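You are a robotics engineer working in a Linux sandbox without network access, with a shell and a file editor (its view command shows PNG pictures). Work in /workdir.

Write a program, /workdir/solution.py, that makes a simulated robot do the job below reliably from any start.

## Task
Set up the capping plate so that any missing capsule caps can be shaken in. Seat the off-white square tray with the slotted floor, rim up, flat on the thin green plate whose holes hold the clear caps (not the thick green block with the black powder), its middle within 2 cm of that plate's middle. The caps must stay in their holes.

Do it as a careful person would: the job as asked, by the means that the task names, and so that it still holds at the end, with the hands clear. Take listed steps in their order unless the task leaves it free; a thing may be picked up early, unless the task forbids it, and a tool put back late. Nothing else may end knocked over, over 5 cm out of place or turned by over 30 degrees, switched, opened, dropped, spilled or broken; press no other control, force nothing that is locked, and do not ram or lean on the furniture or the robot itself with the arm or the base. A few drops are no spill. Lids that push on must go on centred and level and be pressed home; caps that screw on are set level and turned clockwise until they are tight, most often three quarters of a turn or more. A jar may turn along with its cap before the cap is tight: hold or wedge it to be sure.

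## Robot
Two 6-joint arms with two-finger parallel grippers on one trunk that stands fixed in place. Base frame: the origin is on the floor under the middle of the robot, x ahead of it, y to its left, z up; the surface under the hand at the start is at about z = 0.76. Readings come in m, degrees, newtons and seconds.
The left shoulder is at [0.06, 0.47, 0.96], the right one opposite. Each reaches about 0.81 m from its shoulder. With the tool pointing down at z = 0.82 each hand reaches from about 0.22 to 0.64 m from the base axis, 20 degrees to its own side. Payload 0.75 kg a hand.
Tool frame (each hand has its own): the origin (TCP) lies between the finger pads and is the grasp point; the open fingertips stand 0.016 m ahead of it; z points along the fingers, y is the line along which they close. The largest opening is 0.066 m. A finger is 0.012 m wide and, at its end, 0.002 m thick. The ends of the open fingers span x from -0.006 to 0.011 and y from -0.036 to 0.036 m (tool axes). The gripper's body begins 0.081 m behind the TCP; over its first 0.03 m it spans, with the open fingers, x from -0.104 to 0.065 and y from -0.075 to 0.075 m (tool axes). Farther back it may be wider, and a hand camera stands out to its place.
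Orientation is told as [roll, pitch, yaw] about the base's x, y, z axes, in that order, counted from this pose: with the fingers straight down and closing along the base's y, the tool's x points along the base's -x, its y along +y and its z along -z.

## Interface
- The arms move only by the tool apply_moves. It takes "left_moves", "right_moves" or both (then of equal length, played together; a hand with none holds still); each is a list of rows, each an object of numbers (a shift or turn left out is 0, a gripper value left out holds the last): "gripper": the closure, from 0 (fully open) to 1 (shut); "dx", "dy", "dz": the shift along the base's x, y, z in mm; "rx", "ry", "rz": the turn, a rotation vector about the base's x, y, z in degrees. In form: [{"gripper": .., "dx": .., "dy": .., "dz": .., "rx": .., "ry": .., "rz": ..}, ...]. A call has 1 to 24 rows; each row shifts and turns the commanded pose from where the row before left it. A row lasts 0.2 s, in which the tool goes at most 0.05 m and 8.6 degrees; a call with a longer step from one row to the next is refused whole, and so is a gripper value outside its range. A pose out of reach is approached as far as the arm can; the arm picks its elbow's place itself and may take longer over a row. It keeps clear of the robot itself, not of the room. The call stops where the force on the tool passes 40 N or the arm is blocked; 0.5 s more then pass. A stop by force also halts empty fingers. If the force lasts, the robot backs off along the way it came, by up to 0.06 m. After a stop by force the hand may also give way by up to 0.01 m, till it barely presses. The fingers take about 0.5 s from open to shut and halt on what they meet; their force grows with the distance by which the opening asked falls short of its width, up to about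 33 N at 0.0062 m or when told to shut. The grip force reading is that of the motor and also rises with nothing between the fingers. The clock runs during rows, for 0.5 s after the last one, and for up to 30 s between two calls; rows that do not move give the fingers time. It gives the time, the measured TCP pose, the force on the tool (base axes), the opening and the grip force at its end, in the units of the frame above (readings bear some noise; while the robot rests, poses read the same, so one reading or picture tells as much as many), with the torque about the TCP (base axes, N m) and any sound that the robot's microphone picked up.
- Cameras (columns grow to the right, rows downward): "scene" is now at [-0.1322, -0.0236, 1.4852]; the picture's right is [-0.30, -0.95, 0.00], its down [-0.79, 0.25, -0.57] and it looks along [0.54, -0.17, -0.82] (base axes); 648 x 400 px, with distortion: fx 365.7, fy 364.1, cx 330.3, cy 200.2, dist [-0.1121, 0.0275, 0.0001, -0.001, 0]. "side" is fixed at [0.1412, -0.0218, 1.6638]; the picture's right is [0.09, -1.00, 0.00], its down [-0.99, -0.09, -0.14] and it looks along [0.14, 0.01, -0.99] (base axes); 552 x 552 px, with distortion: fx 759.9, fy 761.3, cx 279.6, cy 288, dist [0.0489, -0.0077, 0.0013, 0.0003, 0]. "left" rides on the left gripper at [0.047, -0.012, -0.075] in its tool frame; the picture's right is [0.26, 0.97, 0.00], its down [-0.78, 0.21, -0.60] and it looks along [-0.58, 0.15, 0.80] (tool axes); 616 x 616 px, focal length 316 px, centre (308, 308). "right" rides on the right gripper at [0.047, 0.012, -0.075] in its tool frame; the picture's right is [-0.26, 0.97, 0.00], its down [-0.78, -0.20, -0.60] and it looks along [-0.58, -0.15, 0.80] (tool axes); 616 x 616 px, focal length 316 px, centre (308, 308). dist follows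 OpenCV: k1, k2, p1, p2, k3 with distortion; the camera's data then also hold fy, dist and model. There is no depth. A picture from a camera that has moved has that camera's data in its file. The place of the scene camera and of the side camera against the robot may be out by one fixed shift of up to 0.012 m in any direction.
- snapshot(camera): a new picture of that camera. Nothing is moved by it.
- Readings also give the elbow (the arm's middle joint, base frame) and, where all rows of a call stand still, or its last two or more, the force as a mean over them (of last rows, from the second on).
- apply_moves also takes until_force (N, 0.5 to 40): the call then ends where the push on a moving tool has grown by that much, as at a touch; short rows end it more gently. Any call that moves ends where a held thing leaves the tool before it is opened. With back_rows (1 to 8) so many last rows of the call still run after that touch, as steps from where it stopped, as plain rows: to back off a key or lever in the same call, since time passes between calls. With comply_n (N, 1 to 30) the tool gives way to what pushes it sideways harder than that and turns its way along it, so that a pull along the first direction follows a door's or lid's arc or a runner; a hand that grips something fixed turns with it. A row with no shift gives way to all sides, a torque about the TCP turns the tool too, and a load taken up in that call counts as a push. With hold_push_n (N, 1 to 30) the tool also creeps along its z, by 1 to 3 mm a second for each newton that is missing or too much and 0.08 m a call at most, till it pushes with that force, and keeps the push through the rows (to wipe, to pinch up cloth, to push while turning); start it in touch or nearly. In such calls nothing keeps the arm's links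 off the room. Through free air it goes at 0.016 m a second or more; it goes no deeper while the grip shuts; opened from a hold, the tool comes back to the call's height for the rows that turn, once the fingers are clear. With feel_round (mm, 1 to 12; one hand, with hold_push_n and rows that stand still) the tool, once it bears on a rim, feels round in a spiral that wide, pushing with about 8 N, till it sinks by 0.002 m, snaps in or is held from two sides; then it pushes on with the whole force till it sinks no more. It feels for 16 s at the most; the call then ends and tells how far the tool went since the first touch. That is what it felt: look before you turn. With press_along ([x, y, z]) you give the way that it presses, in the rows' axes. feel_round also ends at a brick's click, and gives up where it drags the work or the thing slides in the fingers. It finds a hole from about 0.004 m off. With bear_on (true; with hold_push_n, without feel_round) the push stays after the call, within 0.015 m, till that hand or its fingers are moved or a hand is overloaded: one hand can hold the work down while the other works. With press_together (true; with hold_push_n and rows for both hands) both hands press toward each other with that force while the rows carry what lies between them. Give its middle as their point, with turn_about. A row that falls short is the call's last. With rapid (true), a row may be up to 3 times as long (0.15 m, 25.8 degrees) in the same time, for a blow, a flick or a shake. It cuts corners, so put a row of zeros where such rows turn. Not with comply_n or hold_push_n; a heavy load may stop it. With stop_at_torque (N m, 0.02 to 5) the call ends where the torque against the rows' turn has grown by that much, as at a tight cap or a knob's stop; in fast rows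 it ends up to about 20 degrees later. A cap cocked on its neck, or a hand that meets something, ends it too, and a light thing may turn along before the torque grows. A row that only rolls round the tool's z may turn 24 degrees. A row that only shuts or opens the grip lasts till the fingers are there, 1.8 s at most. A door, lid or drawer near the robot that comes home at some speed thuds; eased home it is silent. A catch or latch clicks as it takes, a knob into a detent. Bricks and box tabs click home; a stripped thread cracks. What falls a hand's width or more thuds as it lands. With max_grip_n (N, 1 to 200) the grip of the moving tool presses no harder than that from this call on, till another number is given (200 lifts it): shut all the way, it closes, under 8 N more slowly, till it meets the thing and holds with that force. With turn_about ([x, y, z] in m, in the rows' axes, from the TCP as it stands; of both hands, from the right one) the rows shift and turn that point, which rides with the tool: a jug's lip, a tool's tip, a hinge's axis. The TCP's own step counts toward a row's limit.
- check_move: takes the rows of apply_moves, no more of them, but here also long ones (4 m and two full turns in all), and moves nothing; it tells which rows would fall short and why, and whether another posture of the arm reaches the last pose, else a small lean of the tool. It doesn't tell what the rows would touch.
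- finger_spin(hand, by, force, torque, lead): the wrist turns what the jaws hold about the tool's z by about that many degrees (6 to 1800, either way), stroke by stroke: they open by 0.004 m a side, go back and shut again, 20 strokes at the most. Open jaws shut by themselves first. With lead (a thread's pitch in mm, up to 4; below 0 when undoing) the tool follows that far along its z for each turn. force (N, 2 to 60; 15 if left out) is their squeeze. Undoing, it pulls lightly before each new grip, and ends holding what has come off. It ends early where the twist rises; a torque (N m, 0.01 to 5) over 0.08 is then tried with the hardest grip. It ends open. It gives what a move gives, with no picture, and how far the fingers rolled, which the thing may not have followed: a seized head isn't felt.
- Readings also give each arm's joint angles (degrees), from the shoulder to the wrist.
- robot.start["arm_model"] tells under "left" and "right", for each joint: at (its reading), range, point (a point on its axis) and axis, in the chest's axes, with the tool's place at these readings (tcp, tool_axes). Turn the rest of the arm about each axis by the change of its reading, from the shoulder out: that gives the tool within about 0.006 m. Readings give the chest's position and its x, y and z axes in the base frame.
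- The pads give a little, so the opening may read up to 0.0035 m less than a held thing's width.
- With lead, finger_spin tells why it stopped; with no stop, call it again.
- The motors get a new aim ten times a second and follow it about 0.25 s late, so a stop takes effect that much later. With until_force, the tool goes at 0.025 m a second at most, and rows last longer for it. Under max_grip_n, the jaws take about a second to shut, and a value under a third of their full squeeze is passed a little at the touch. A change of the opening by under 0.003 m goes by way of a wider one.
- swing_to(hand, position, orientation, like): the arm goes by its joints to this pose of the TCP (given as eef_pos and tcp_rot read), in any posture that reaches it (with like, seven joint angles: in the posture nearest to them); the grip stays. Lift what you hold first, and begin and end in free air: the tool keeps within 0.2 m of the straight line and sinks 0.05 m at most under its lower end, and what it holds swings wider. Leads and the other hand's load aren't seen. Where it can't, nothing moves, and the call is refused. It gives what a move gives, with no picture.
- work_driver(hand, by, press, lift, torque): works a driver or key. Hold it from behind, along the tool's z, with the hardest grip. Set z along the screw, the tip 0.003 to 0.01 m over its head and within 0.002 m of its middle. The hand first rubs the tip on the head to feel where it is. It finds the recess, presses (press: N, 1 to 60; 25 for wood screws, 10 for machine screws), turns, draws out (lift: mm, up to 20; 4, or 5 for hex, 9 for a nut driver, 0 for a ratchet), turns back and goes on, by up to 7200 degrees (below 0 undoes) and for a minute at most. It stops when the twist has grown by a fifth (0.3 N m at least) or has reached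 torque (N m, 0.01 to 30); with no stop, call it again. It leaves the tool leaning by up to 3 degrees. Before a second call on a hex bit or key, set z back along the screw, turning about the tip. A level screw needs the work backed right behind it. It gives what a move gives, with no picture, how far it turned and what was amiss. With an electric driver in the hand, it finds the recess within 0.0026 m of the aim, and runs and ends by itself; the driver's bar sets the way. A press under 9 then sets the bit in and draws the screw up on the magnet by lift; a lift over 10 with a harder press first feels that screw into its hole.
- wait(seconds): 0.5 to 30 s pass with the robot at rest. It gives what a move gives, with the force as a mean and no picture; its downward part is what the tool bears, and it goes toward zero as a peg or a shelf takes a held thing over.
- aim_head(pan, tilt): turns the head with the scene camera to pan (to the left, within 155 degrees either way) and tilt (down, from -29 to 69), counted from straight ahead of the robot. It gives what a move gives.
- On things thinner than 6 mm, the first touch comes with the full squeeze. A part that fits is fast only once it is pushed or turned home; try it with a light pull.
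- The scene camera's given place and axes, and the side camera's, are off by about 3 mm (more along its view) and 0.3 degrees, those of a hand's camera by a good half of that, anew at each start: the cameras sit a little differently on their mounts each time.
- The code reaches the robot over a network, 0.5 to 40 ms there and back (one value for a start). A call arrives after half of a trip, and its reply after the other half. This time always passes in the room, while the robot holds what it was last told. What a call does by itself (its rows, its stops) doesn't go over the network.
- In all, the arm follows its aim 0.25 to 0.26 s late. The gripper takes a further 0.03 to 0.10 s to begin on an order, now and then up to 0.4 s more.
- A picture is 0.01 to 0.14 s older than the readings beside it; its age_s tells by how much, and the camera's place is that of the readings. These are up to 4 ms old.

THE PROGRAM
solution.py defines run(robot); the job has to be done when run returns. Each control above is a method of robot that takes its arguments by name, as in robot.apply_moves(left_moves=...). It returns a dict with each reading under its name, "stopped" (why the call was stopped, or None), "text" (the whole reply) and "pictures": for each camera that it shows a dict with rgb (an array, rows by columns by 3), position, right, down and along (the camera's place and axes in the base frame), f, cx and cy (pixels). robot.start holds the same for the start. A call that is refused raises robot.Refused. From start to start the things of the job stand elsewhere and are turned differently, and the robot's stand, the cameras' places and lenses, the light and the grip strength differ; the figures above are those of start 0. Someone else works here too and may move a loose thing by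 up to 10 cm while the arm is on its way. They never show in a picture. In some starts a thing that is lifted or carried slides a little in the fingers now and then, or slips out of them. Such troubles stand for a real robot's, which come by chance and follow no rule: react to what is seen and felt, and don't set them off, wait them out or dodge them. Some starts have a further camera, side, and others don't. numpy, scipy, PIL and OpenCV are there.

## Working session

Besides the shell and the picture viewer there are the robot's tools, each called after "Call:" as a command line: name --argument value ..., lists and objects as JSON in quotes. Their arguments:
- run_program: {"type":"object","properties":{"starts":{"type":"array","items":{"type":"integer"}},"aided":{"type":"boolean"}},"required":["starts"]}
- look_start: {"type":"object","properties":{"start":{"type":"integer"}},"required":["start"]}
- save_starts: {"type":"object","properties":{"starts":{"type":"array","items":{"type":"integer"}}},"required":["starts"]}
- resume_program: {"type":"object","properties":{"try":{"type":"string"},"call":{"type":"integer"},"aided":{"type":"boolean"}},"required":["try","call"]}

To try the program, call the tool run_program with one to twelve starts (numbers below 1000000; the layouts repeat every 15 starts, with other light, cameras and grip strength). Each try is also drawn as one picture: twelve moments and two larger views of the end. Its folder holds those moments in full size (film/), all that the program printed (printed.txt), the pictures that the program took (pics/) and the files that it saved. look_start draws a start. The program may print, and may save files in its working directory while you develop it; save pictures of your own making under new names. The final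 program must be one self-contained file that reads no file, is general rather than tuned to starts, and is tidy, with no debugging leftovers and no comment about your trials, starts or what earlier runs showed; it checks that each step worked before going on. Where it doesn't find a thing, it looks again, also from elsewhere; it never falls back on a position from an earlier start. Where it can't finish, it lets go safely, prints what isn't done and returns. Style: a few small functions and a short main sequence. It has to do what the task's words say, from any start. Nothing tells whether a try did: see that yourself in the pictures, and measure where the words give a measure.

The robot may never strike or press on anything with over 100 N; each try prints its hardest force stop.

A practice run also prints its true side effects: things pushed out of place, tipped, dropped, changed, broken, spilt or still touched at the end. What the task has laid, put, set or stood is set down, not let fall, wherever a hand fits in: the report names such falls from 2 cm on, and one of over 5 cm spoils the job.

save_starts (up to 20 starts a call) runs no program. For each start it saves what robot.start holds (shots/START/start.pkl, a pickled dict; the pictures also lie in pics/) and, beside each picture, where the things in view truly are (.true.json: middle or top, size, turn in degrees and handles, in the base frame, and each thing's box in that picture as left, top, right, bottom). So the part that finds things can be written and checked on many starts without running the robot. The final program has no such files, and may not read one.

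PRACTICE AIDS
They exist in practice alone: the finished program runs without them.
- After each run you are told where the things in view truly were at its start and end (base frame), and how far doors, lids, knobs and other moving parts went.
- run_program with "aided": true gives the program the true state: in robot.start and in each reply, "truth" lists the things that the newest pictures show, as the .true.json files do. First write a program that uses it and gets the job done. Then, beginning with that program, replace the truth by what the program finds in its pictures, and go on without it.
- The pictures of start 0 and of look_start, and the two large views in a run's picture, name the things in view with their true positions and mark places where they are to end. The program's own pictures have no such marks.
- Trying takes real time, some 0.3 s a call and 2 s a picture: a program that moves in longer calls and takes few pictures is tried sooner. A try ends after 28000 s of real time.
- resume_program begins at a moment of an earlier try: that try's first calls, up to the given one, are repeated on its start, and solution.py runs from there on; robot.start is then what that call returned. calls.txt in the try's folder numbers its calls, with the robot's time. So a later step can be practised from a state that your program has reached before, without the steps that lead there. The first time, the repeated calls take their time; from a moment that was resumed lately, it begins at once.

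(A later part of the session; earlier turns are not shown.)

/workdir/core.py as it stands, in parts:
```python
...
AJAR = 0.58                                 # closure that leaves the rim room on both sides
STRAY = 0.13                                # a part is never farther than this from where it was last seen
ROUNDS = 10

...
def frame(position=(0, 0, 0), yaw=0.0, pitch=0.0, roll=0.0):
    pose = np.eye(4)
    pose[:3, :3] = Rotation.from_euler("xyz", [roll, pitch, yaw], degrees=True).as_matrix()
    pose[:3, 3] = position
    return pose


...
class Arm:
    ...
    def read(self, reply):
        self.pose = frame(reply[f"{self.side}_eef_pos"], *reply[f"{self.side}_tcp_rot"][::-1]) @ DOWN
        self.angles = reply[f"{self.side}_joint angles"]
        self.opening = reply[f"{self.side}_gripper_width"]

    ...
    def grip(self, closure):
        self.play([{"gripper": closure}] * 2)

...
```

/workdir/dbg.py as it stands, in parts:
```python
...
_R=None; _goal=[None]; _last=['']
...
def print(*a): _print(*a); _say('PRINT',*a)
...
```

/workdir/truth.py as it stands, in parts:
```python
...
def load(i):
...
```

View /workdir/runs/012_start20/film.png

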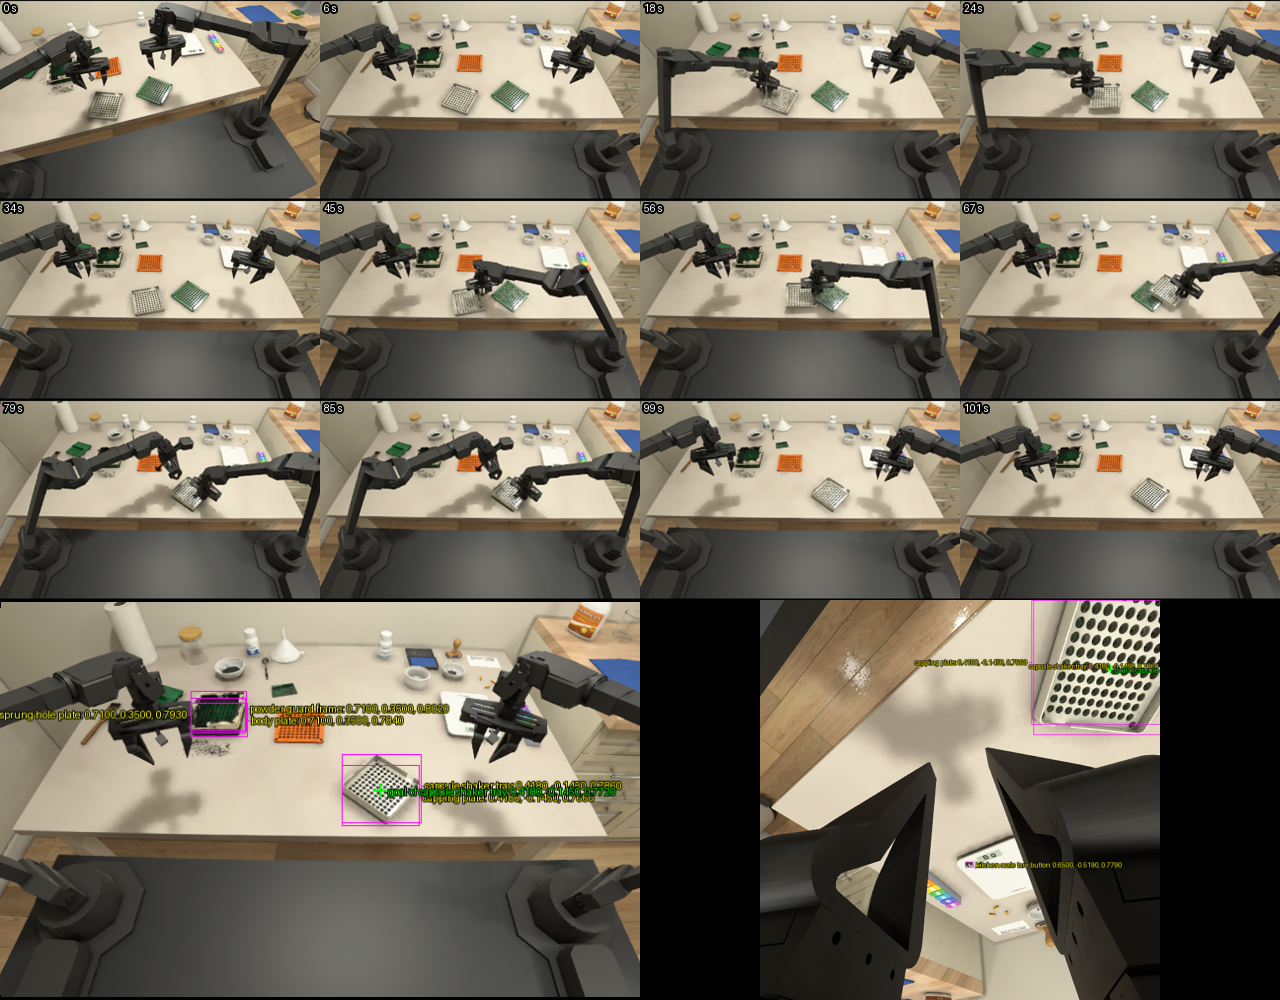

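```bash
cd /workdir; sed -i 's/^ROUNDS = 10/ROUNDS = 14/' core.py; cat > fault.py <<'E'


# ================================================================ fault injection (development only)
_F={'done':False}
def _fault():
    x=round(_R.truth0['capping']['top'][0],3)
    return {0.372:'plate',0.422:'late',0.35:'drop',0.364:'blind',0.425:'drop',0.327:'late'}.get(x)
_survey2=survey
def survey(robot,arms,plate):
    if not hasattr(_R,'truth0'): _R.truth0=dict(_R.truth); print('FAULT',_fault())
    g,p=_survey2(robot,arms,plate)
    if _fault()=='plate' and not _F['done']: p=frame((0.05,-0.05,0))@p
    return g,p
_sight=sight_plate
def sight_plate(load,watcher,plate):
    goal=_sight(load,watcher,plate)
    if not _F['done']:
        _F['done']=True
        if _fault()=='drop': load.arm.grip(AJAR)
        if _fault()=='late':
            d=frame((0.03,-0.035*load.arm.sign*-1,0)); plate[:]=d@plate; goal=d@goal
    return goal
_snap=snapshot
def snapshot(robot,camera):
    v=_snap(robot,camera)
    if _fault()=='blind' and camera in('scene','side'): v.rgb=v.rgb*0
    return v
E
cat core.py dbg.py fault.py > solution.py; python3 -c "import solution"; rm -f log.txt
```

```text
(no output)
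```

Call:
run_program --starts '[21,27,19,28,31]' --aided true

```text
start 21: the program crashed; ended at 6 s after 4 calls; force stops 0; side effects: none; picture: runs/013_start21/film.png
truly, at the start (base frame, m): capsule shaker tray middle [0.372, 0.09, 0.774], turned 5.0 degrees; capping plate face top [0.372, -0.149, 0.772], turned 112.0 degrees; capsule cap middle [0.378, -0.182, 0.77], turned 37.0 degrees; capsule cap middle [0.366, -0.186, 0.77], turned 165.0 degrees; capsule cap middle [0.373, -0.17, 0.77], turned -30.0 degrees; capsule cap middle [0.39, -0.177, 0.77], turned -22.0 degrees; capsule cap middle [0.371, -0.199, 0.77], turned -116.0 degrees; capsule cap middle [0.385, -0.165, 0.77], turned -161.0 degrees; capsule cap middle [0.395, -0.189, 0.77], turned 143.0 degrees; capsule cap middle [0.354, -0.191, 0.77], turned -72.0 degrees; capsule cap middle [0.368, -0.157, 0.77], turned 70.0 degrees; capsule cap middle [0.356, -0.162, 0.77], turned 79.0 degrees; capsule cap middle [0.359, -0.203, 0.77], turned 52.0 degrees; capsule cap middle [0.381, -0.153, 0.77], turned -43.0 degrees; capsule cap middle [0.4, -0.201, 0.77], turned -17.0 degrees; capsule cap middle [0.407, -0.184, 0.77], turned 51.0 degrees
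truly, at the end (base frame, m): capsule shaker tray middle [0.372, 0.09, 0.774], turned 5.0 degrees; capping plate face top [0.372, -0.149, 0.772], turned 112.0 degrees; capsule cap middle [0.34, -0.225, 0.77], turned 45.0 degrees; capsule cap middle [0.352, -0.22, 0.77], turned -3.0 degrees; capsule cap middle [0.335, -0.213, 0.77], turned 14.0 degrees; capsule cap middle [0.364, -0.215, 0.77], turned -31.0 degrees; capsule cap middle [0.347, -0.208, 0.77], turned -102.0 degrees; capsule cap middle [0.33, -0.201, 0.77], turned -149.0 degrees; capsule cap middle [0.376, -0.21, 0.77], turned -133.0 degrees; capsule cap middle [0.359, -0.203, 0.77], turned 52.0 degrees; capsule cap middle [0.342, -0.196, 0.77], turned 62.0 degrees; capsule cap middle [0.371, -0.199, 0.77], turned -116.0 degrees; capsule cap middle [0.388, -0.206, 0.77], turned -25.0 degrees; capsule cap middle [0.325, -0.189, 0.77], turned 166.0 degrees; capsule cap middle [0.354, -0.191, 0.77], turned -72.0 degrees; capsule cap middle [0.337, -0.184, 0.77], turned -27.0 degrees
Traceback (most recent call last):
  File "solution.py", line 780, in run
    _R=_Robot(robot); _run(_R); _say('END',_R.n,_R.t,_R.tr()); import pickle; pickle.dump(_D,open('steps.pkl','wb'))
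                      ~~~~^^^^
  File "solution.py", line 699, in run
    tray, plate = survey(robot, arms, plate)
                  ~~~~~~^^^^^^^^^^^^^^^^^^^^
  File "solution.py", line 791, in survey
    g,p=_survey2(robot,arms,plate)
        ~~~~~~~~^^^^^^^^^^^^^^^^^^
  File "solution.py", line 765, in g
    r=f(*a,**k); line=f"[{_R.n} {_R.t}] {name} {show(a,r)} {_R.tr()}"; _say(line)
  File "solution.py", line 567, in survey
    for view in views(robot, arms):
                ~~~~~^^^^^^^^^^^^^
  File "solution.py", line 555, in views
    yield snapshot(robot, "scene")
          ~~~~~~~~^^^^^^^^^^^^^^^^
  File "solution.py", line 806, in snapshot
    if _fault()=='blind' and camera in('scene','side'): v.rgb=v.rgb*0
       ~~~~~~^^
  File "solution.py", line 786, in _fault
    x=round(_R.truth0['capping']['top'][0],3)
            ~~~~~~~~~^^^^^^^^^^^
TypeError: 'function' object is not subscriptable

start 27: the program crashed; ended at 6 s after 4 calls; force stops 0; side effects: none; picture: runs/013_start27/film.png
truly, at the start (base frame, m): capsule shaker tray middle [0.34, 0.107, 0.774], turned -6.0 degrees; capping plate face top [0.422, -0.156, 0.772], turned -135.0 degrees; capsule cap middle [0.339, -0.156, 0.77], turned 112.0 degrees; capsule cap middle [0.358, -0.138, 0.77], turned -97.0 degrees; capsule cap middle [0.358, -0.174, 0.77], turned 18.0 degrees; capsule cap middle [0.376, -0.137, 0.77], turned -19.0 degrees; capsule cap middle [0.385, -0.11, 0.77], turned -96.0 degrees; capsule cap middle [0.394, -0.101, 0.77], turned -173.0 degrees; capsule cap middle [0.404, -0.11, 0.77], turned -25.0 degrees; capsule cap middle [0.413, -0.119, 0.77], turned 80.0 degrees; capsule cap middle [0.404, -0.092, 0.77], turned -42.0 degrees; capsule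 cap middle [0.413, -0.101, 0.77], turned -43.0 degrees; capsule cap middle [0.413, -0.082, 0.77], turned 170.0 degrees; capsule cap middle [0.422, -0.092, 0.77], turned -157.0 degrees; capping plate middle [0.422, -0.156, 0.766], turned -135.0 degrees; capsule cap middle [0.431, -0.101, 0.77], turned -131.0 degrees
truly, at the end (base frame, m): capsule shaker tray middle [0.34, 0.107, 0.774], turned -6.0 degrees; capping plate face top [0.422, -0.156, 0.772], turned -135.0 degrees; capsule cap middle [0.403, -0.22, 0.77], turned -114.0 degrees; capsule cap middle [0.394, -0.211, 0.77], turned 86.0 degrees; capsule cap middle [0.385, -0.202, 0.77], turned -147.0 degrees; capsule cap middle [0.431, -0.23, 0.77], turned 34.0 degrees; capsule cap middle [0.422, -0.22, 0.77], turned 78.0 degrees; capsule cap middle [0.376, -0.193, 0.77], turned -166.0 degrees; capsule cap middle [0.413, -0.211, 0.77], turned -132.0 degrees; capsule cap middle [0.404, -0.202, 0.77], turned 151.0 degrees; capsule cap middle [0.367, -0.184, 0.77], turned -33.0 degrees; capsule cap middle [0.394, -0.193, 0.77], turned 33.0 degrees; capsule cap middle [0.44, -0.22, 0.77], turned 144.0 degrees; capsule cap middle [0.431, -0.211, 0.77], turned 166.0 degrees; capsule cap middle [0.385, -0.184, 0.77], turned 51.0 degrees; capsule cap middle [0.358, -0.174, 0.77], turned 18.0 degrees
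Traceback (most recent call last):
  File "solution.py", line 780, in run
    _R=_Robot(robot); _run(_R); _say('END',_R.n,_R.t,_R.tr()); import pickle; pickle.dump(_D,open('steps.pkl','wb'))
                      ~~~~^^^^
  File "solution.py", line 699, in run
    tray, plate = survey(robot, arms, plate)
                  ~~~~~~^^^^^^^^^^^^^^^^^^^^
  File "solution.py", line 791, in survey
    g,p=_survey2(robot,arms,plate)
        ~~~~~~~~^^^^^^^^^^^^^^^^^^
  File "solution.py", line 765, in g
    r=f(*a,**k); line=f"[{_R.n} {_R.t}] {name} {show(a,r)} {_R.tr()}"; _say(line)
  File "solution.py", line 567, in survey
    for view in views(robot, arms):
                ~~~~~^^^^^^^^^^^^^
  File "solution.py", line 555, in views
    yield snapshot(robot, "scene")
          ~~~~~~~~^^^^^^^^^^^^^^^^
  File "solution.py", line 806, in snapshot
    if _fault()=='blind' and camera in('scene','side'): v.rgb=v.rgb*0
       ~~~~~~^^
  File "solution.py", line 786, in _fault
    x=round(_R.truth0['capping']['top'][0],3)
            ~~~~~~~~~^^^^^^^^^^^
TypeError: 'function' object is not subscriptable

start 19: the program crashed; ended at 6 s after 4 calls; force stops 0; side effects: none; picture: runs/013_start19/film.png
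truly, at the start (base frame, m): capsule shaker tray middle [0.381, 0.181, 0.774], turned -164.0 degrees; capping plate face top [0.35, -0.039, 0.772], turned -168.0 degrees; capsule cap middle [0.394, -0.09, 0.77], turned -69.0 degrees; capsule cap middle [0.407, -0.087, 0.77], turned 94.0 degrees; capsule cap middle [0.381, -0.092, 0.77], turned -114.0 degrees; capsule cap middle [0.419, -0.084, 0.77], turned 125.0 degrees; capsule cap middle [0.391, -0.077, 0.77], turned 142.0 degrees; capsule cap middle [0.404, -0.074, 0.77], turned -22.0 degrees; capsule cap middle [0.378, -0.08, 0.77], turned 53.0 degrees; capsule cap middle [0.417, -0.072, 0.77], turned 77.0 degrees; capsule cap middle [0.389, -0.064, 0.77], turned 8.0 degrees; capsule cap middle [0.401, -0.061, 0.77], turned 132.0 degrees; capsule cap middle [0.366, -0.082, 0.77], turned 81.0 degrees; capsule cap middle [0.376, -0.067, 0.77], turned 169.0 degrees; capsule cap middle [0.414, -0.059, 0.77], turned 49.0 degrees; capsule cap middle [0.356, -0.098, 0.77], turned 78.0 degrees
truly, at the end (base frame, m): capsule shaker tray middle [0.381, 0.181, 0.774], turned -164.0 degrees; capping plate face top [0.35, -0.039, 0.772], turned -168.0 degrees; capsule cap middle [0.394, -0.09, 0.77], turned -69.0 degrees; capsule cap middle [0.407, -0.087, 0.77], turned 94.0 degrees; capsule cap middle [0.419, -0.084, 0.77], turned 125.0 degrees; capsule cap middle [0.404, -0.074, 0.77], turned -22.0 degrees; capsule cap middle [0.417, -0.072, 0.77], turned 77.0 degrees; capping plate middle [0.35, -0.039, 0.766], turned -168.0 degrees; kitchen scale tare button middle [0.6, -0.469, 0.779], slid to -0.0 (shut 0.0, open 0.002); sprung hole plate middle [0.66, 0.4, 0.793], slid to -0.0 (shut 0.0, open 0.014); powder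 guard frame middle [0.66, 0.4, 0.802], turned -90.0 degrees; body plate middle [0.66, 0.4, 0.784], turned -90.0 degrees; middle plate middle [0.627, 0.136, 0.764], turned -91.0 degrees; pill box's Monday lid middle [0.572, -0.604, 0.784], turned to -0.0 degrees (shut 0.0, open 125.0); kitchen scale middle [0.69, -0.42, 0.769], turned -94.0 degrees
truly, parts that move: kitchen scale tare button slides from 0 (shut) to 2 (open) mm: -0 at the start, -0 to -0 on the way, -0 at the end; sprung hole plate slides from 0 (shut) to 14 (open) mm: -0 at the start, -0 to -0 on the way, -0 at the end; pill box's Monday lid turns from 0 (shut) to 125 (open) degrees: -0 at the start, -0 to -0 on the way, -0 at the end
Traceback (most recent call last):
  File "solution.py", line 780, in run
    _R=_Robot(robot); _run(_R); _say('END',_R.n,_R.t,_R.tr()); import pickle; pickle.dump(_D,open('steps.pkl','wb'))
                      ~~~~^^^^
  File "solution.py", line 699, in run
    tray, plate = survey(robot, arms, plate)
                  ~~~~~~^^^^^^^^^^^^^^^^^^^^
  File "solution.py", line 791, in survey
    g,p=_survey2(robot,arms,plate)
        ~~~~~~~~^^^^^^^^^^^^^^^^^^
  File "solution.py", line 765, in g
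    r=f(*a,**k); line=f"[{_R.n} {_R.t}] {name} {show(a,r)} {_R.tr()}"; _say(line)
  File "solution.py", line 567, in survey
    for view in views(robot, arms):
                ~~~~~^^^^^^^^^^^^^
  File "solution.py", line 555, in views
    yield snapshot(robot, "scene")
          ~~~~~~~~^^^^^^^^^^^^^^^^
  File "solution.py", line 806, in snapshot
    if _fault()=='blind' and camera in('scene','side'): v.rgb=v.rgb*0
       ~~~~~~^^
  File "solution.py", line 786, in _fault
    x=round(_R.truth0['capping']['top'][0],3)
            ~~~~~~~~~^^^^^^^^^^^
TypeError: 'function' object is not subscriptable

start 28: the program crashed; ended at 6 s after 4 calls; force stops 0; side effects: none; picture: runs/013_start28/film.png
truly, at the start (base frame, m): capsule shaker tray middle [0.433, 0.13, 0.774], turned -106.0 degrees; capping plate face top [0.364, -0.205, 0.772], turned 7.0 degrees; capsule cap middle [0.415, -0.245, 0.77], turned -81.0 degrees; capsule cap middle [0.428, -0.243, 0.77], turned 85.0 degrees; capsule cap middle [0.389, -0.248, 0.77], turned 123.0 degrees; capsule cap middle [0.387, -0.235, 0.77], turned 68.0 degrees; capsule cap middle [0.411, -0.219, 0.77], turned 72.0 degrees; capsule cap middle [0.424, -0.217, 0.77], turned 109.0 degrees; capsule cap middle [0.374, -0.237, 0.77], turned 164.0 degrees; capsule cap middle [0.363, -0.251, 0.77], turned 107.0 degrees; capsule cap middle [0.386, -0.222, 0.77], turned -32.0 degrees; capsule cap middle [0.352, -0.266, 0.77], turned -31.0 degrees; capsule cap middle [0.362, -0.238, 0.77], turned 3.0 degrees; capsule cap middle [0.373, -0.224, 0.77], turned -101.0 degrees; capsule cap middle [0.41, -0.206, 0.77], turned -166.0 degrees; capsule cap middle [0.423, -0.204, 0.77], turned -24.0 degrees
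truly, at the end (base frame, m): capsule shaker tray middle [0.433, 0.13, 0.774], turned -106.0 degrees; capping plate face top [0.364, -0.205, 0.772], turned 7.0 degrees; capsule cap middle [0.326, -0.269, 0.77], turned -48.0 degrees; capsule cap middle [0.313, -0.27, 0.77], turned -72.0 degrees; capsule cap middle [0.339, -0.267, 0.77], turned 100.0 degrees; capsule cap middle [0.352, -0.266, 0.77], turned -31.0 degrees; capsule cap middle [0.324, -0.256, 0.77], turned -15.0 degrees; capsule cap middle [0.312, -0.257, 0.77], turned 134.0 degrees; capsule cap middle [0.337, -0.254, 0.77], turned 100.0 degrees; capsule cap middle [0.35, -0.253, 0.77], turned 118.0 degrees; capsule cap middle [0.378, -0.262, 0.77], turned -98.0 degrees; capsule cap middle [0.363, -0.251, 0.77], turned 107.0 degrees; capsule cap middle [0.323, -0.243, 0.77], turned 11.0 degrees; capsule cap middle [0.31, -0.245, 0.77], turned -111.0 degrees; capsule cap middle [0.336, -0.241, 0.77], turned 68.0 degrees; capsule cap middle [0.349, -0.24, 0.77], turned -138.0 degrees
Traceback (most recent call last):
  File "solution.py", line 780, in run
    _R=_Robot(robot); _run(_R); _say('END',_R.n,_R.t,_R.tr()); import pickle; pickle.dump(_D,open('steps.pkl','wb'))
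                      ~~~~^^^^
  File "solution.py", line 699, in run
    tray, plate = survey(robot, arms, plate)
                  ~~~~~~^^^^^^^^^^^^^^^^^^^^
  File "solution.py", line 791, in survey
    g,p=_survey2(robot,arms,plate)
        ~~~~~~~~^^^^^^^^^^^^^^^^^^
  File "solution.py", line 765, in g
    r=f(*a,**k); line=f"[{_R.n} {_R.t}] {name} {show(a,r)} {_R.tr()}"; _say(line)
  File "solution.py", line 567, in survey
    for view in views(robot, arms):
                ~~~~~^^^^^^^^^^^^^
  File "solution.py", line 555, in views
    yield snapshot(robot, "scene")
          ~~~~~~~~^^^^^^^^^^^^^^^^
  File "solution.py", line 806, in snapshot
    if _fault()=='blind' and camera in('scene','side'): v.rgb=v.rgb*0
       ~~~~~~^^
  File "solution.py", line 786, in _fault
    x=round(_R.truth0['capping']['top'][0],3)
            ~~~~~~~~~^^^^^^^^^^^
TypeError: 'function' object is not subscriptable

start 31: the program crashed; ended at 6 s after 4 calls; force stops 0; side effects: none; picture: runs/013_start31/film.png
truly, at the start (base frame, m): capsule shaker tray middle [0.428, 0.128, 0.774], turned 32.0 degrees; capping plate face top [0.425, -0.174, 0.772], turned -72.0 degrees; capsule cap middle [0.437, -0.232, 0.77], turned -103.0 degrees; capsule cap middle [0.412, -0.24, 0.77], turned 81.0 degrees; capsule cap middle [0.449, -0.228, 0.77], turned -84.0 degrees; capsule cap middle [0.42, -0.223, 0.77], turned -7.0 degrees; capsule cap middle [0.433, -0.219, 0.77], turned 114.0 degrees; capsule cap middle [0.4, -0.244, 0.77], turned 6.0 degrees; capsule cap middle [0.445, -0.215, 0.77], turned 95.0 degrees; capsule cap middle [0.395, -0.231, 0.77], turned -160.0 degrees; capsule cap middle [0.416, -0.211, 0.77], turned 56.0 degrees; capsule cap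 middle [0.458, -0.211, 0.77], turned -146.0 degrees; capsule cap middle [0.429, -0.207, 0.77], turned 162.0 degrees; capsule cap middle [0.474, -0.22, 0.77], turned -52.0 degrees; capsule cap middle [0.404, -0.215, 0.77], turned -18.0 degrees; capsule cap middle [0.441, -0.203, 0.77], turned 169.0 degrees
truly, at the end (base frame, m): capsule shaker tray middle [0.428, 0.128, 0.774], turned 32.0 degrees; capping plate face top [0.425, -0.174, 0.772], turned -72.0 degrees; capsule cap middle [0.383, -0.235, 0.77], turned -13.0 degrees; capsule cap middle [0.379, -0.223, 0.77], turned -34.0 degrees; capsule cap middle [0.395, -0.231, 0.77], turned -160.0 degrees; capsule cap middle [0.375, -0.21, 0.77], turned -47.0 degrees; capsule cap middle [0.392, -0.219, 0.77], turned -7.0 degrees; capsule cap middle [0.388, -0.206, 0.77], turned 44.0 degrees; capsule cap middle [0.371, -0.198, 0.77], turned -177.0 degrees; capsule cap middle [0.42, -0.223, 0.77], turned -7.0 degrees; capsule cap middle [0.384, -0.194, 0.77], turned -168.0 degrees; capsule cap middle [0.367, -0.186, 0.77], turned -33.0 degrees; capsule cap middle [0.437, -0.232, 0.77], turned -103.0 degrees; capsule cap middle [0.416, -0.211, 0.77], turned 56.0 degrees; capsule cap middle [0.396, -0.19, 0.77], turned 85.0 degrees; capsule cap middle [0.38, -0.182, 0.77], turned 28.0 degrees
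Traceback (most recent call last):
  File "solution.py", line 780, in run
    _R=_Robot(robot); _run(_R); _say('END',_R.n,_R.t,_R.tr()); import pickle; pickle.dump(_D,open('steps.pkl','wb'))
                      ~~~~^^^^
  File "solution.py", line 699, in run
    tray, plate = survey(robot, arms, plate)
                  ~~~~~~^^^^^^^^^^^^^^^^^^^^
  File "solution.py", line 791, in survey
    g,p=_survey2(robot,arms,plate)
        ~~~~~~~~^^^^^^^^^^^^^^^^^^
  File "solution.py", line 765, in g
    r=f(*a,**k); line=f"[{_R.n} {_R.t}] {name} {show(a,r)} {_R.tr()}"; _say(line)
  File "solution.py", line 567, in survey
    for view in views(robot, arms):
                ~~~~~^^^^^^^^^^^^^
  File "solution.py", line 555, in views
    yield snapshot(robot, "scene")
          ~~~~~~~~^^^^^^^^^^^^^^^^
  File "solution.py", line 806, in snapshot
    if _fault()=='blind' and camera in('scene','side'): v.rgb=v.rgb*0
       ~~~~~~^^
  File "solution.py", line 786, in _fault
    x=round(_R.truth0['capping']['top'][0],3)
            ~~~~~~~~~^^^^^^^^^^^
TypeError: 'function' object is not subscriptable
```

```bash
cd /workdir; python3 - <<'E'
s=open('fault.py').read()
s=s.replace("x=round(_R.truth0['capping']['top'][0],3)","x=_F['x']").replace("if not hasattr(_R,'truth0'): _R.truth0=dict(_R.truth); print('FAULT',_fault())","if 'x' not in _F: _F['x']=round(_R.truth['capping']['top'][0],3); print('FAULT',_fault())")
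open('fault.py','w').write(s)
E
cat core.py dbg.py fault.py > solution.py; python3 - <<'E'
import json,glob
for i in (6,12,4,13,1):
    n=set()
    for f in glob.glob(f'shots/{i}/pics/*.true.json')+glob.glob(f'shots/{i}/*.true.json'):
        d=json.load(open(f)); d=d if isinstance(d,list) else d.get('things',d)
        n|={t['name'] for t in d}
    print(i,'capping plate face' in n)
E
```

```text
6 True
12 True
4 True
13 True
1 True
```

Call:
run_program --starts '[21,27,19,28]' --aided true

```text
start 21: the program ran to its end; ended at 227 s after 172 calls; force stops 0; side effects: none; picture: runs/014_start21/film.png
truly, at the start (base frame, m): capsule shaker tray middle [0.372, 0.09, 0.774], turned 5.0 degrees; capping plate face top [0.372, -0.149, 0.772], turned 112.0 degrees; capsule cap middle [0.378, -0.182, 0.77], turned 37.0 degrees; capsule cap middle [0.366, -0.186, 0.77], turned 165.0 degrees; capsule cap middle [0.373, -0.17, 0.77], turned -30.0 degrees; capsule cap middle [0.39, -0.177, 0.77], turned -22.0 degrees; capsule cap middle [0.371, -0.199, 0.77], turned -116.0 degrees; capsule cap middle [0.385, -0.165, 0.77], turned -161.0 degrees; capsule cap middle [0.395, -0.189, 0.77], turned 143.0 degrees; capsule cap middle [0.354, -0.191, 0.77], turned -72.0 degrees; capsule cap middle [0.368, -0.157, 0.77], turned 70.0 degrees; capsule cap middle [0.356, -0.162, 0.77], turned 79.0 degrees; capsule cap middle [0.359, -0.203, 0.77], turned 52.0 degrees; capsule cap middle [0.381, -0.153, 0.77], turned -43.0 degrees; capsule cap middle [0.4, -0.201, 0.77], turned -17.0 degrees; capsule cap middle [0.407, -0.184, 0.77], turned 51.0 degrees
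truly, at the end (base frame, m): capsule shaker tray middle [0.371, -0.149, 0.786], turned 22.0 degrees; capping plate face top [0.372, -0.149, 0.772], turned 112.0 degrees; capsule cap middle [0.335, -0.213, 0.77], turned 14.0 degrees; capsule cap middle [0.33, -0.201, 0.77], turned -148.0 degrees; capsule cap middle [0.359, -0.203, 0.77], turned 51.0 degrees; capsule cap middle [0.325, -0.189, 0.77], turned 166.0 degrees; capsule cap middle [0.4, -0.201, 0.77], turned -18.0 degrees; capsule cap middle [0.412, -0.196, 0.77], turned 152.0 degrees; capsule cap middle [0.407, -0.184, 0.77], turned 50.0 degrees; capsule cap middle [0.322, -0.148, 0.77], turned 2.0 degrees; capsule cap middle [0.38, -0.152, 0.77], turned -44.0 degrees; capping plate middle [0.372, -0.149, 0.766], turned 112.0 degrees; capsule cap middle [0.443, -0.169, 0.77], turned 57.0 degrees; capsule cap middle [0.407, -0.114, 0.77], turned -133.0 degrees; capsule cap middle [0.373, -0.099, 0.77], turned 179.0 degrees; capsule cap middle [0.38, -0.083, 0.77], turned -94.0 degrees
FAULT plate
Looking again: the right arm can't reach that far
Looking again: the plate has been moved
[168 219.1] seat (2, 'OFF [-0.9  0.  -1.5] y-0.1 t0.5') | T [0.371, -0.149, 0.786] t0 rel [-1.  0.  0.] y0 P[0.372, -0.149] c7
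The tray is seated on the capping plate.

start 27: the program ran to its end; ended at 166 s after 122 calls; force stops 0; side effects: none; picture: runs/014_start27/film.png
truly, at the start (base frame, m): capsule shaker tray middle [0.34, 0.107, 0.774], turned -6.0 degrees; capping plate face top [0.422, -0.156, 0.772], turned -135.0 degrees; capsule cap middle [0.339, -0.156, 0.77], turned 112.0 degrees; capsule cap middle [0.358, -0.138, 0.77], turned -97.0 degrees; capsule cap middle [0.358, -0.174, 0.77], turned 18.0 degrees; capsule cap middle [0.376, -0.137, 0.77], turned -19.0 degrees; capsule cap middle [0.385, -0.11, 0.77], turned -96.0 degrees; capsule cap middle [0.394, -0.101, 0.77], turned -173.0 degrees; capsule cap middle [0.404, -0.11, 0.77], turned -25.0 degrees; capsule cap middle [0.413, -0.119, 0.77], turned 80.0 degrees; capsule cap middle [0.404, -0.092, 0.77], turned -42.0 degrees; capsule cap middle [0.413, -0.101, 0.77], turned -43.0 degrees; capsule cap middle [0.413, -0.082, 0.77], turned 170.0 degrees; capsule cap middle [0.422, -0.092, 0.77], turned -157.0 degrees; capping plate middle [0.422, -0.156, 0.766], turned -135.0 degrees; capsule cap middle [0.431, -0.101, 0.77], turned -131.0 degrees
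truly, at the end (base frame, m): capsule shaker tray middle [0.421, -0.156, 0.786], turned 135.0 degrees; capping plate face top [0.422, -0.156, 0.772], turned -135.0 degrees; capsule cap middle [0.431, -0.23, 0.77], turned 34.0 degrees; capsule cap middle [0.366, -0.184, 0.77], turned -33.0 degrees; capping plate middle [0.422, -0.156, 0.766], turned -135.0 degrees; sprung hole plate middle [0.66, 0.35, 0.793], slid to -0.0 (shut 0.0, open 0.014); powder guard frame middle [0.66, 0.35, 0.802], turned -90.0 degrees; kitchen scale tare button middle [0.6, -0.519, 0.779], slid to -0.0 (shut 0.0, open 0.002); body plate middle [0.66, 0.35, 0.784], turned -90.0 degrees
truly, parts that move: kitchen scale tare button slides from 0 (shut) to 2 (open) mm: -0 at the start, -0 to -0 on the way, -0 at the end; sprung hole plate slides from 0 (shut) to 14 (open) mm: -0 at the start, -0 to -0 on the way, -0 at the end
FAULT late
STOP 16 stopped in row 1 (right hand): the held thing left the tool; the commanded pose is now the measured 
Looking again: the right hand was stopped: stopped in row 1 (right hand): the held thing left the tool; the commanded pose is now the measured one
[76 98.5] seat (2, 'OFF [ 29.7 -35.8   0.8] y0.3 t0.9') | T [0.45, -0.193, 0.789] t0 rel [ 28. -37.   3.] y0 P[0.422, -0.156] c3
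[118 157.5] seat (2, 'OFF [-0.9 -0.  -0.4] y-0.0 t0.1') | T [0.421, -0.156, 0.786] t0 rel [-1.  0.  0.] y0 P[0.422, -0.156] c3
The tray is seated on the capping plate.

start 19: the program ran to its end; ended at 105 s after 74 calls; force stops 0; side effects: none; picture: runs/014_start19/film.png
truly, at the start (base frame, m): capsule shaker tray middle [0.381, 0.181, 0.774], turned -164.0 degrees; capping plate face top [0.35, -0.039, 0.772], turned -168.0 degrees; capsule cap middle [0.394, -0.09, 0.77], turned -69.0 degrees; capsule cap middle [0.407, -0.087, 0.77], turned 94.0 degrees; capsule cap middle [0.381, -0.092, 0.77], turned -114.0 degrees; capsule cap middle [0.419, -0.084, 0.77], turned 125.0 degrees; capsule cap middle [0.391, -0.077, 0.77], turned 142.0 degrees; capsule cap middle [0.404, -0.074, 0.77], turned -22.0 degrees; capsule cap middle [0.378, -0.08, 0.77], turned 53.0 degrees; capsule cap middle [0.417, -0.072, 0.77], turned 77.0 degrees; capsule cap middle [0.389, -0.064, 0.77], turned 8.0 degrees; capsule cap middle [0.401, -0.061, 0.77], turned 132.0 degrees; capsule cap middle [0.366, -0.082, 0.77], turned 81.0 degrees; capsule cap middle [0.376, -0.067, 0.77], turned 169.0 degrees; capsule cap middle [0.414, -0.059, 0.77], turned 49.0 degrees; capsule cap middle [0.356, -0.098, 0.77], turned 78.0 degrees
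truly, at the end (base frame, m): capsule shaker tray middle [0.35, -0.04, 0.788], turned -168.0 degrees; capping plate face top [0.35, -0.039, 0.772], turned -168.0 degrees; filled capsule body middle [0.602, 0.354, 0.785], turned -4.0 degrees; filled capsule body middle [0.602, 0.367, 0.785], turned 108.0 degrees; filled capsule body middle [0.602, 0.38, 0.785], turned -104.0 degrees; filled capsule body middle [0.602, 0.393, 0.785], turned -44.0 degrees; filled capsule body middle [0.602, 0.406, 0.785], turned 79.0 degrees; filled capsule body middle [0.602, 0.419, 0.785], turned 47.0 degrees; capping plate middle [0.35, -0.039, 0.766], turned -168.0 degrees; filled capsule body middle [0.602, 0.432, 0.785], turned 69.0 degrees; filled capsule body middle [0.602, 0.445, 0.785], turned -35.0 degrees; kitchen scale tare button middle [0.6, -0.469, 0.779], slid to -0.0 (shut 0.0, open 0.002); capsule cap middle [0.332, 0.017, 0.77], turned 87.0 degrees; capsule cap middle [0.319, 0.014, 0.77], turned -142.0 degrees; capsule cap middle [0.306, 0.011, 0.77], turned -130.0 degrees; sprung hole plate middle [0.66, 0.4, 0.793], slid to -0.0 (shut 0.0, open 0.014)
truly, parts that move: sprung hole plate slides from 0 (shut) to 14 (open) mm: -0 at the start, -0 to -0 on the way, -0 at the end; kitchen scale tare button slides from 0 (shut) to 2 (open) mm: -0 at the start, -0 to -0 on the way, -0 at the end
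FAULT drop
Looking again: the tray has slipped out of the fingers
[70 96.9] seat (2, 'OFF [ 0.9 -1.   0.9] y-0.3 t0.5') | T [0.35, -0.04, 0.788] t0 rel [ 0. -1.  2.] y0 P[0.35, -0.039] c9
The tray is seated on the capping plate.

start 28: the program ran to its end; ended at 180 s after 111 calls; force stops 0; side effects: none; picture: runs/014_start28/film.png
truly, at the start (base frame, m): capsule shaker tray middle [0.433, 0.13, 0.774], turned -106.0 degrees; capping plate face top [0.364, -0.205, 0.772], turned 7.0 degrees; capsule cap middle [0.415, -0.245, 0.77], turned -81.0 degrees; capsule cap middle [0.428, -0.243, 0.77], turned 85.0 degrees; capsule cap middle [0.389, -0.248, 0.77], turned 123.0 degrees; capsule cap middle [0.387, -0.235, 0.77], turned 68.0 degrees; capsule cap middle [0.411, -0.219, 0.77], turned 72.0 degrees; capsule cap middle [0.424, -0.217, 0.77], turned 109.0 degrees; capsule cap middle [0.374, -0.237, 0.77], turned 164.0 degrees; capsule cap middle [0.363, -0.251, 0.77], turned 107.0 degrees; capsule cap middle [0.386, -0.222, 0.77], turned -32.0 degrees; capsule cap middle [0.352, -0.266, 0.77], turned -31.0 degrees; capsule cap middle [0.362, -0.238, 0.77], turned 3.0 degrees; capsule cap middle [0.373, -0.224, 0.77], turned -101.0 degrees; capsule cap middle [0.41, -0.206, 0.77], turned -166.0 degrees; capsule cap middle [0.423, -0.204, 0.77], turned -24.0 degrees
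truly, at the end (base frame, m): capsule shaker tray middle [0.364, -0.203, 0.787], turned -83.0 degrees; capping plate face top [0.364, -0.203, 0.772], turned 7.0 degrees; capsule cap middle [0.326, -0.267, 0.77], turned -47.0 degrees; capsule cap middle [0.313, -0.269, 0.77], turned -73.0 degrees; capsule cap middle [0.311, -0.256, 0.77], turned 135.0 degrees; capsule cap middle [0.323, -0.241, 0.77], turned 11.0 degrees; capsule cap middle [0.336, -0.24, 0.77], turned 68.0 degrees; capsule cap middle [0.321, -0.228, 0.77], turned -54.0 degrees; capsule cap middle [0.308, -0.23, 0.77], turned 48.0 degrees; capsule cap middle [0.36, -0.223, 0.77], turned 35.0 degrees; capsule cap middle [0.32, -0.215, 0.77], turned 38.0 degrees; capsule cap middle [0.332, -0.214, 0.77], turned -129.0 degrees; capsule cap middle [0.331, -0.201, 0.77], turned -67.0 degrees; capsule cap middle [0.344, -0.199, 0.77], turned -135.0 degrees; capping plate middle [0.364, -0.203, 0.766], turned 7.0 degrees; filled capsule body middle [0.615, 0.317, 0.785], turned -58.0 degrees
FAULT blind
[95 148.4] seat (2, 'OFF [-0.1  1.9  0.7] y0.1 t0.9') | T [0.364, -0.203, 0.787] t1 rel [0. 0. 1.] y0 P[0.364, -0.203] c12
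The tray is seated on the capping plate.
```

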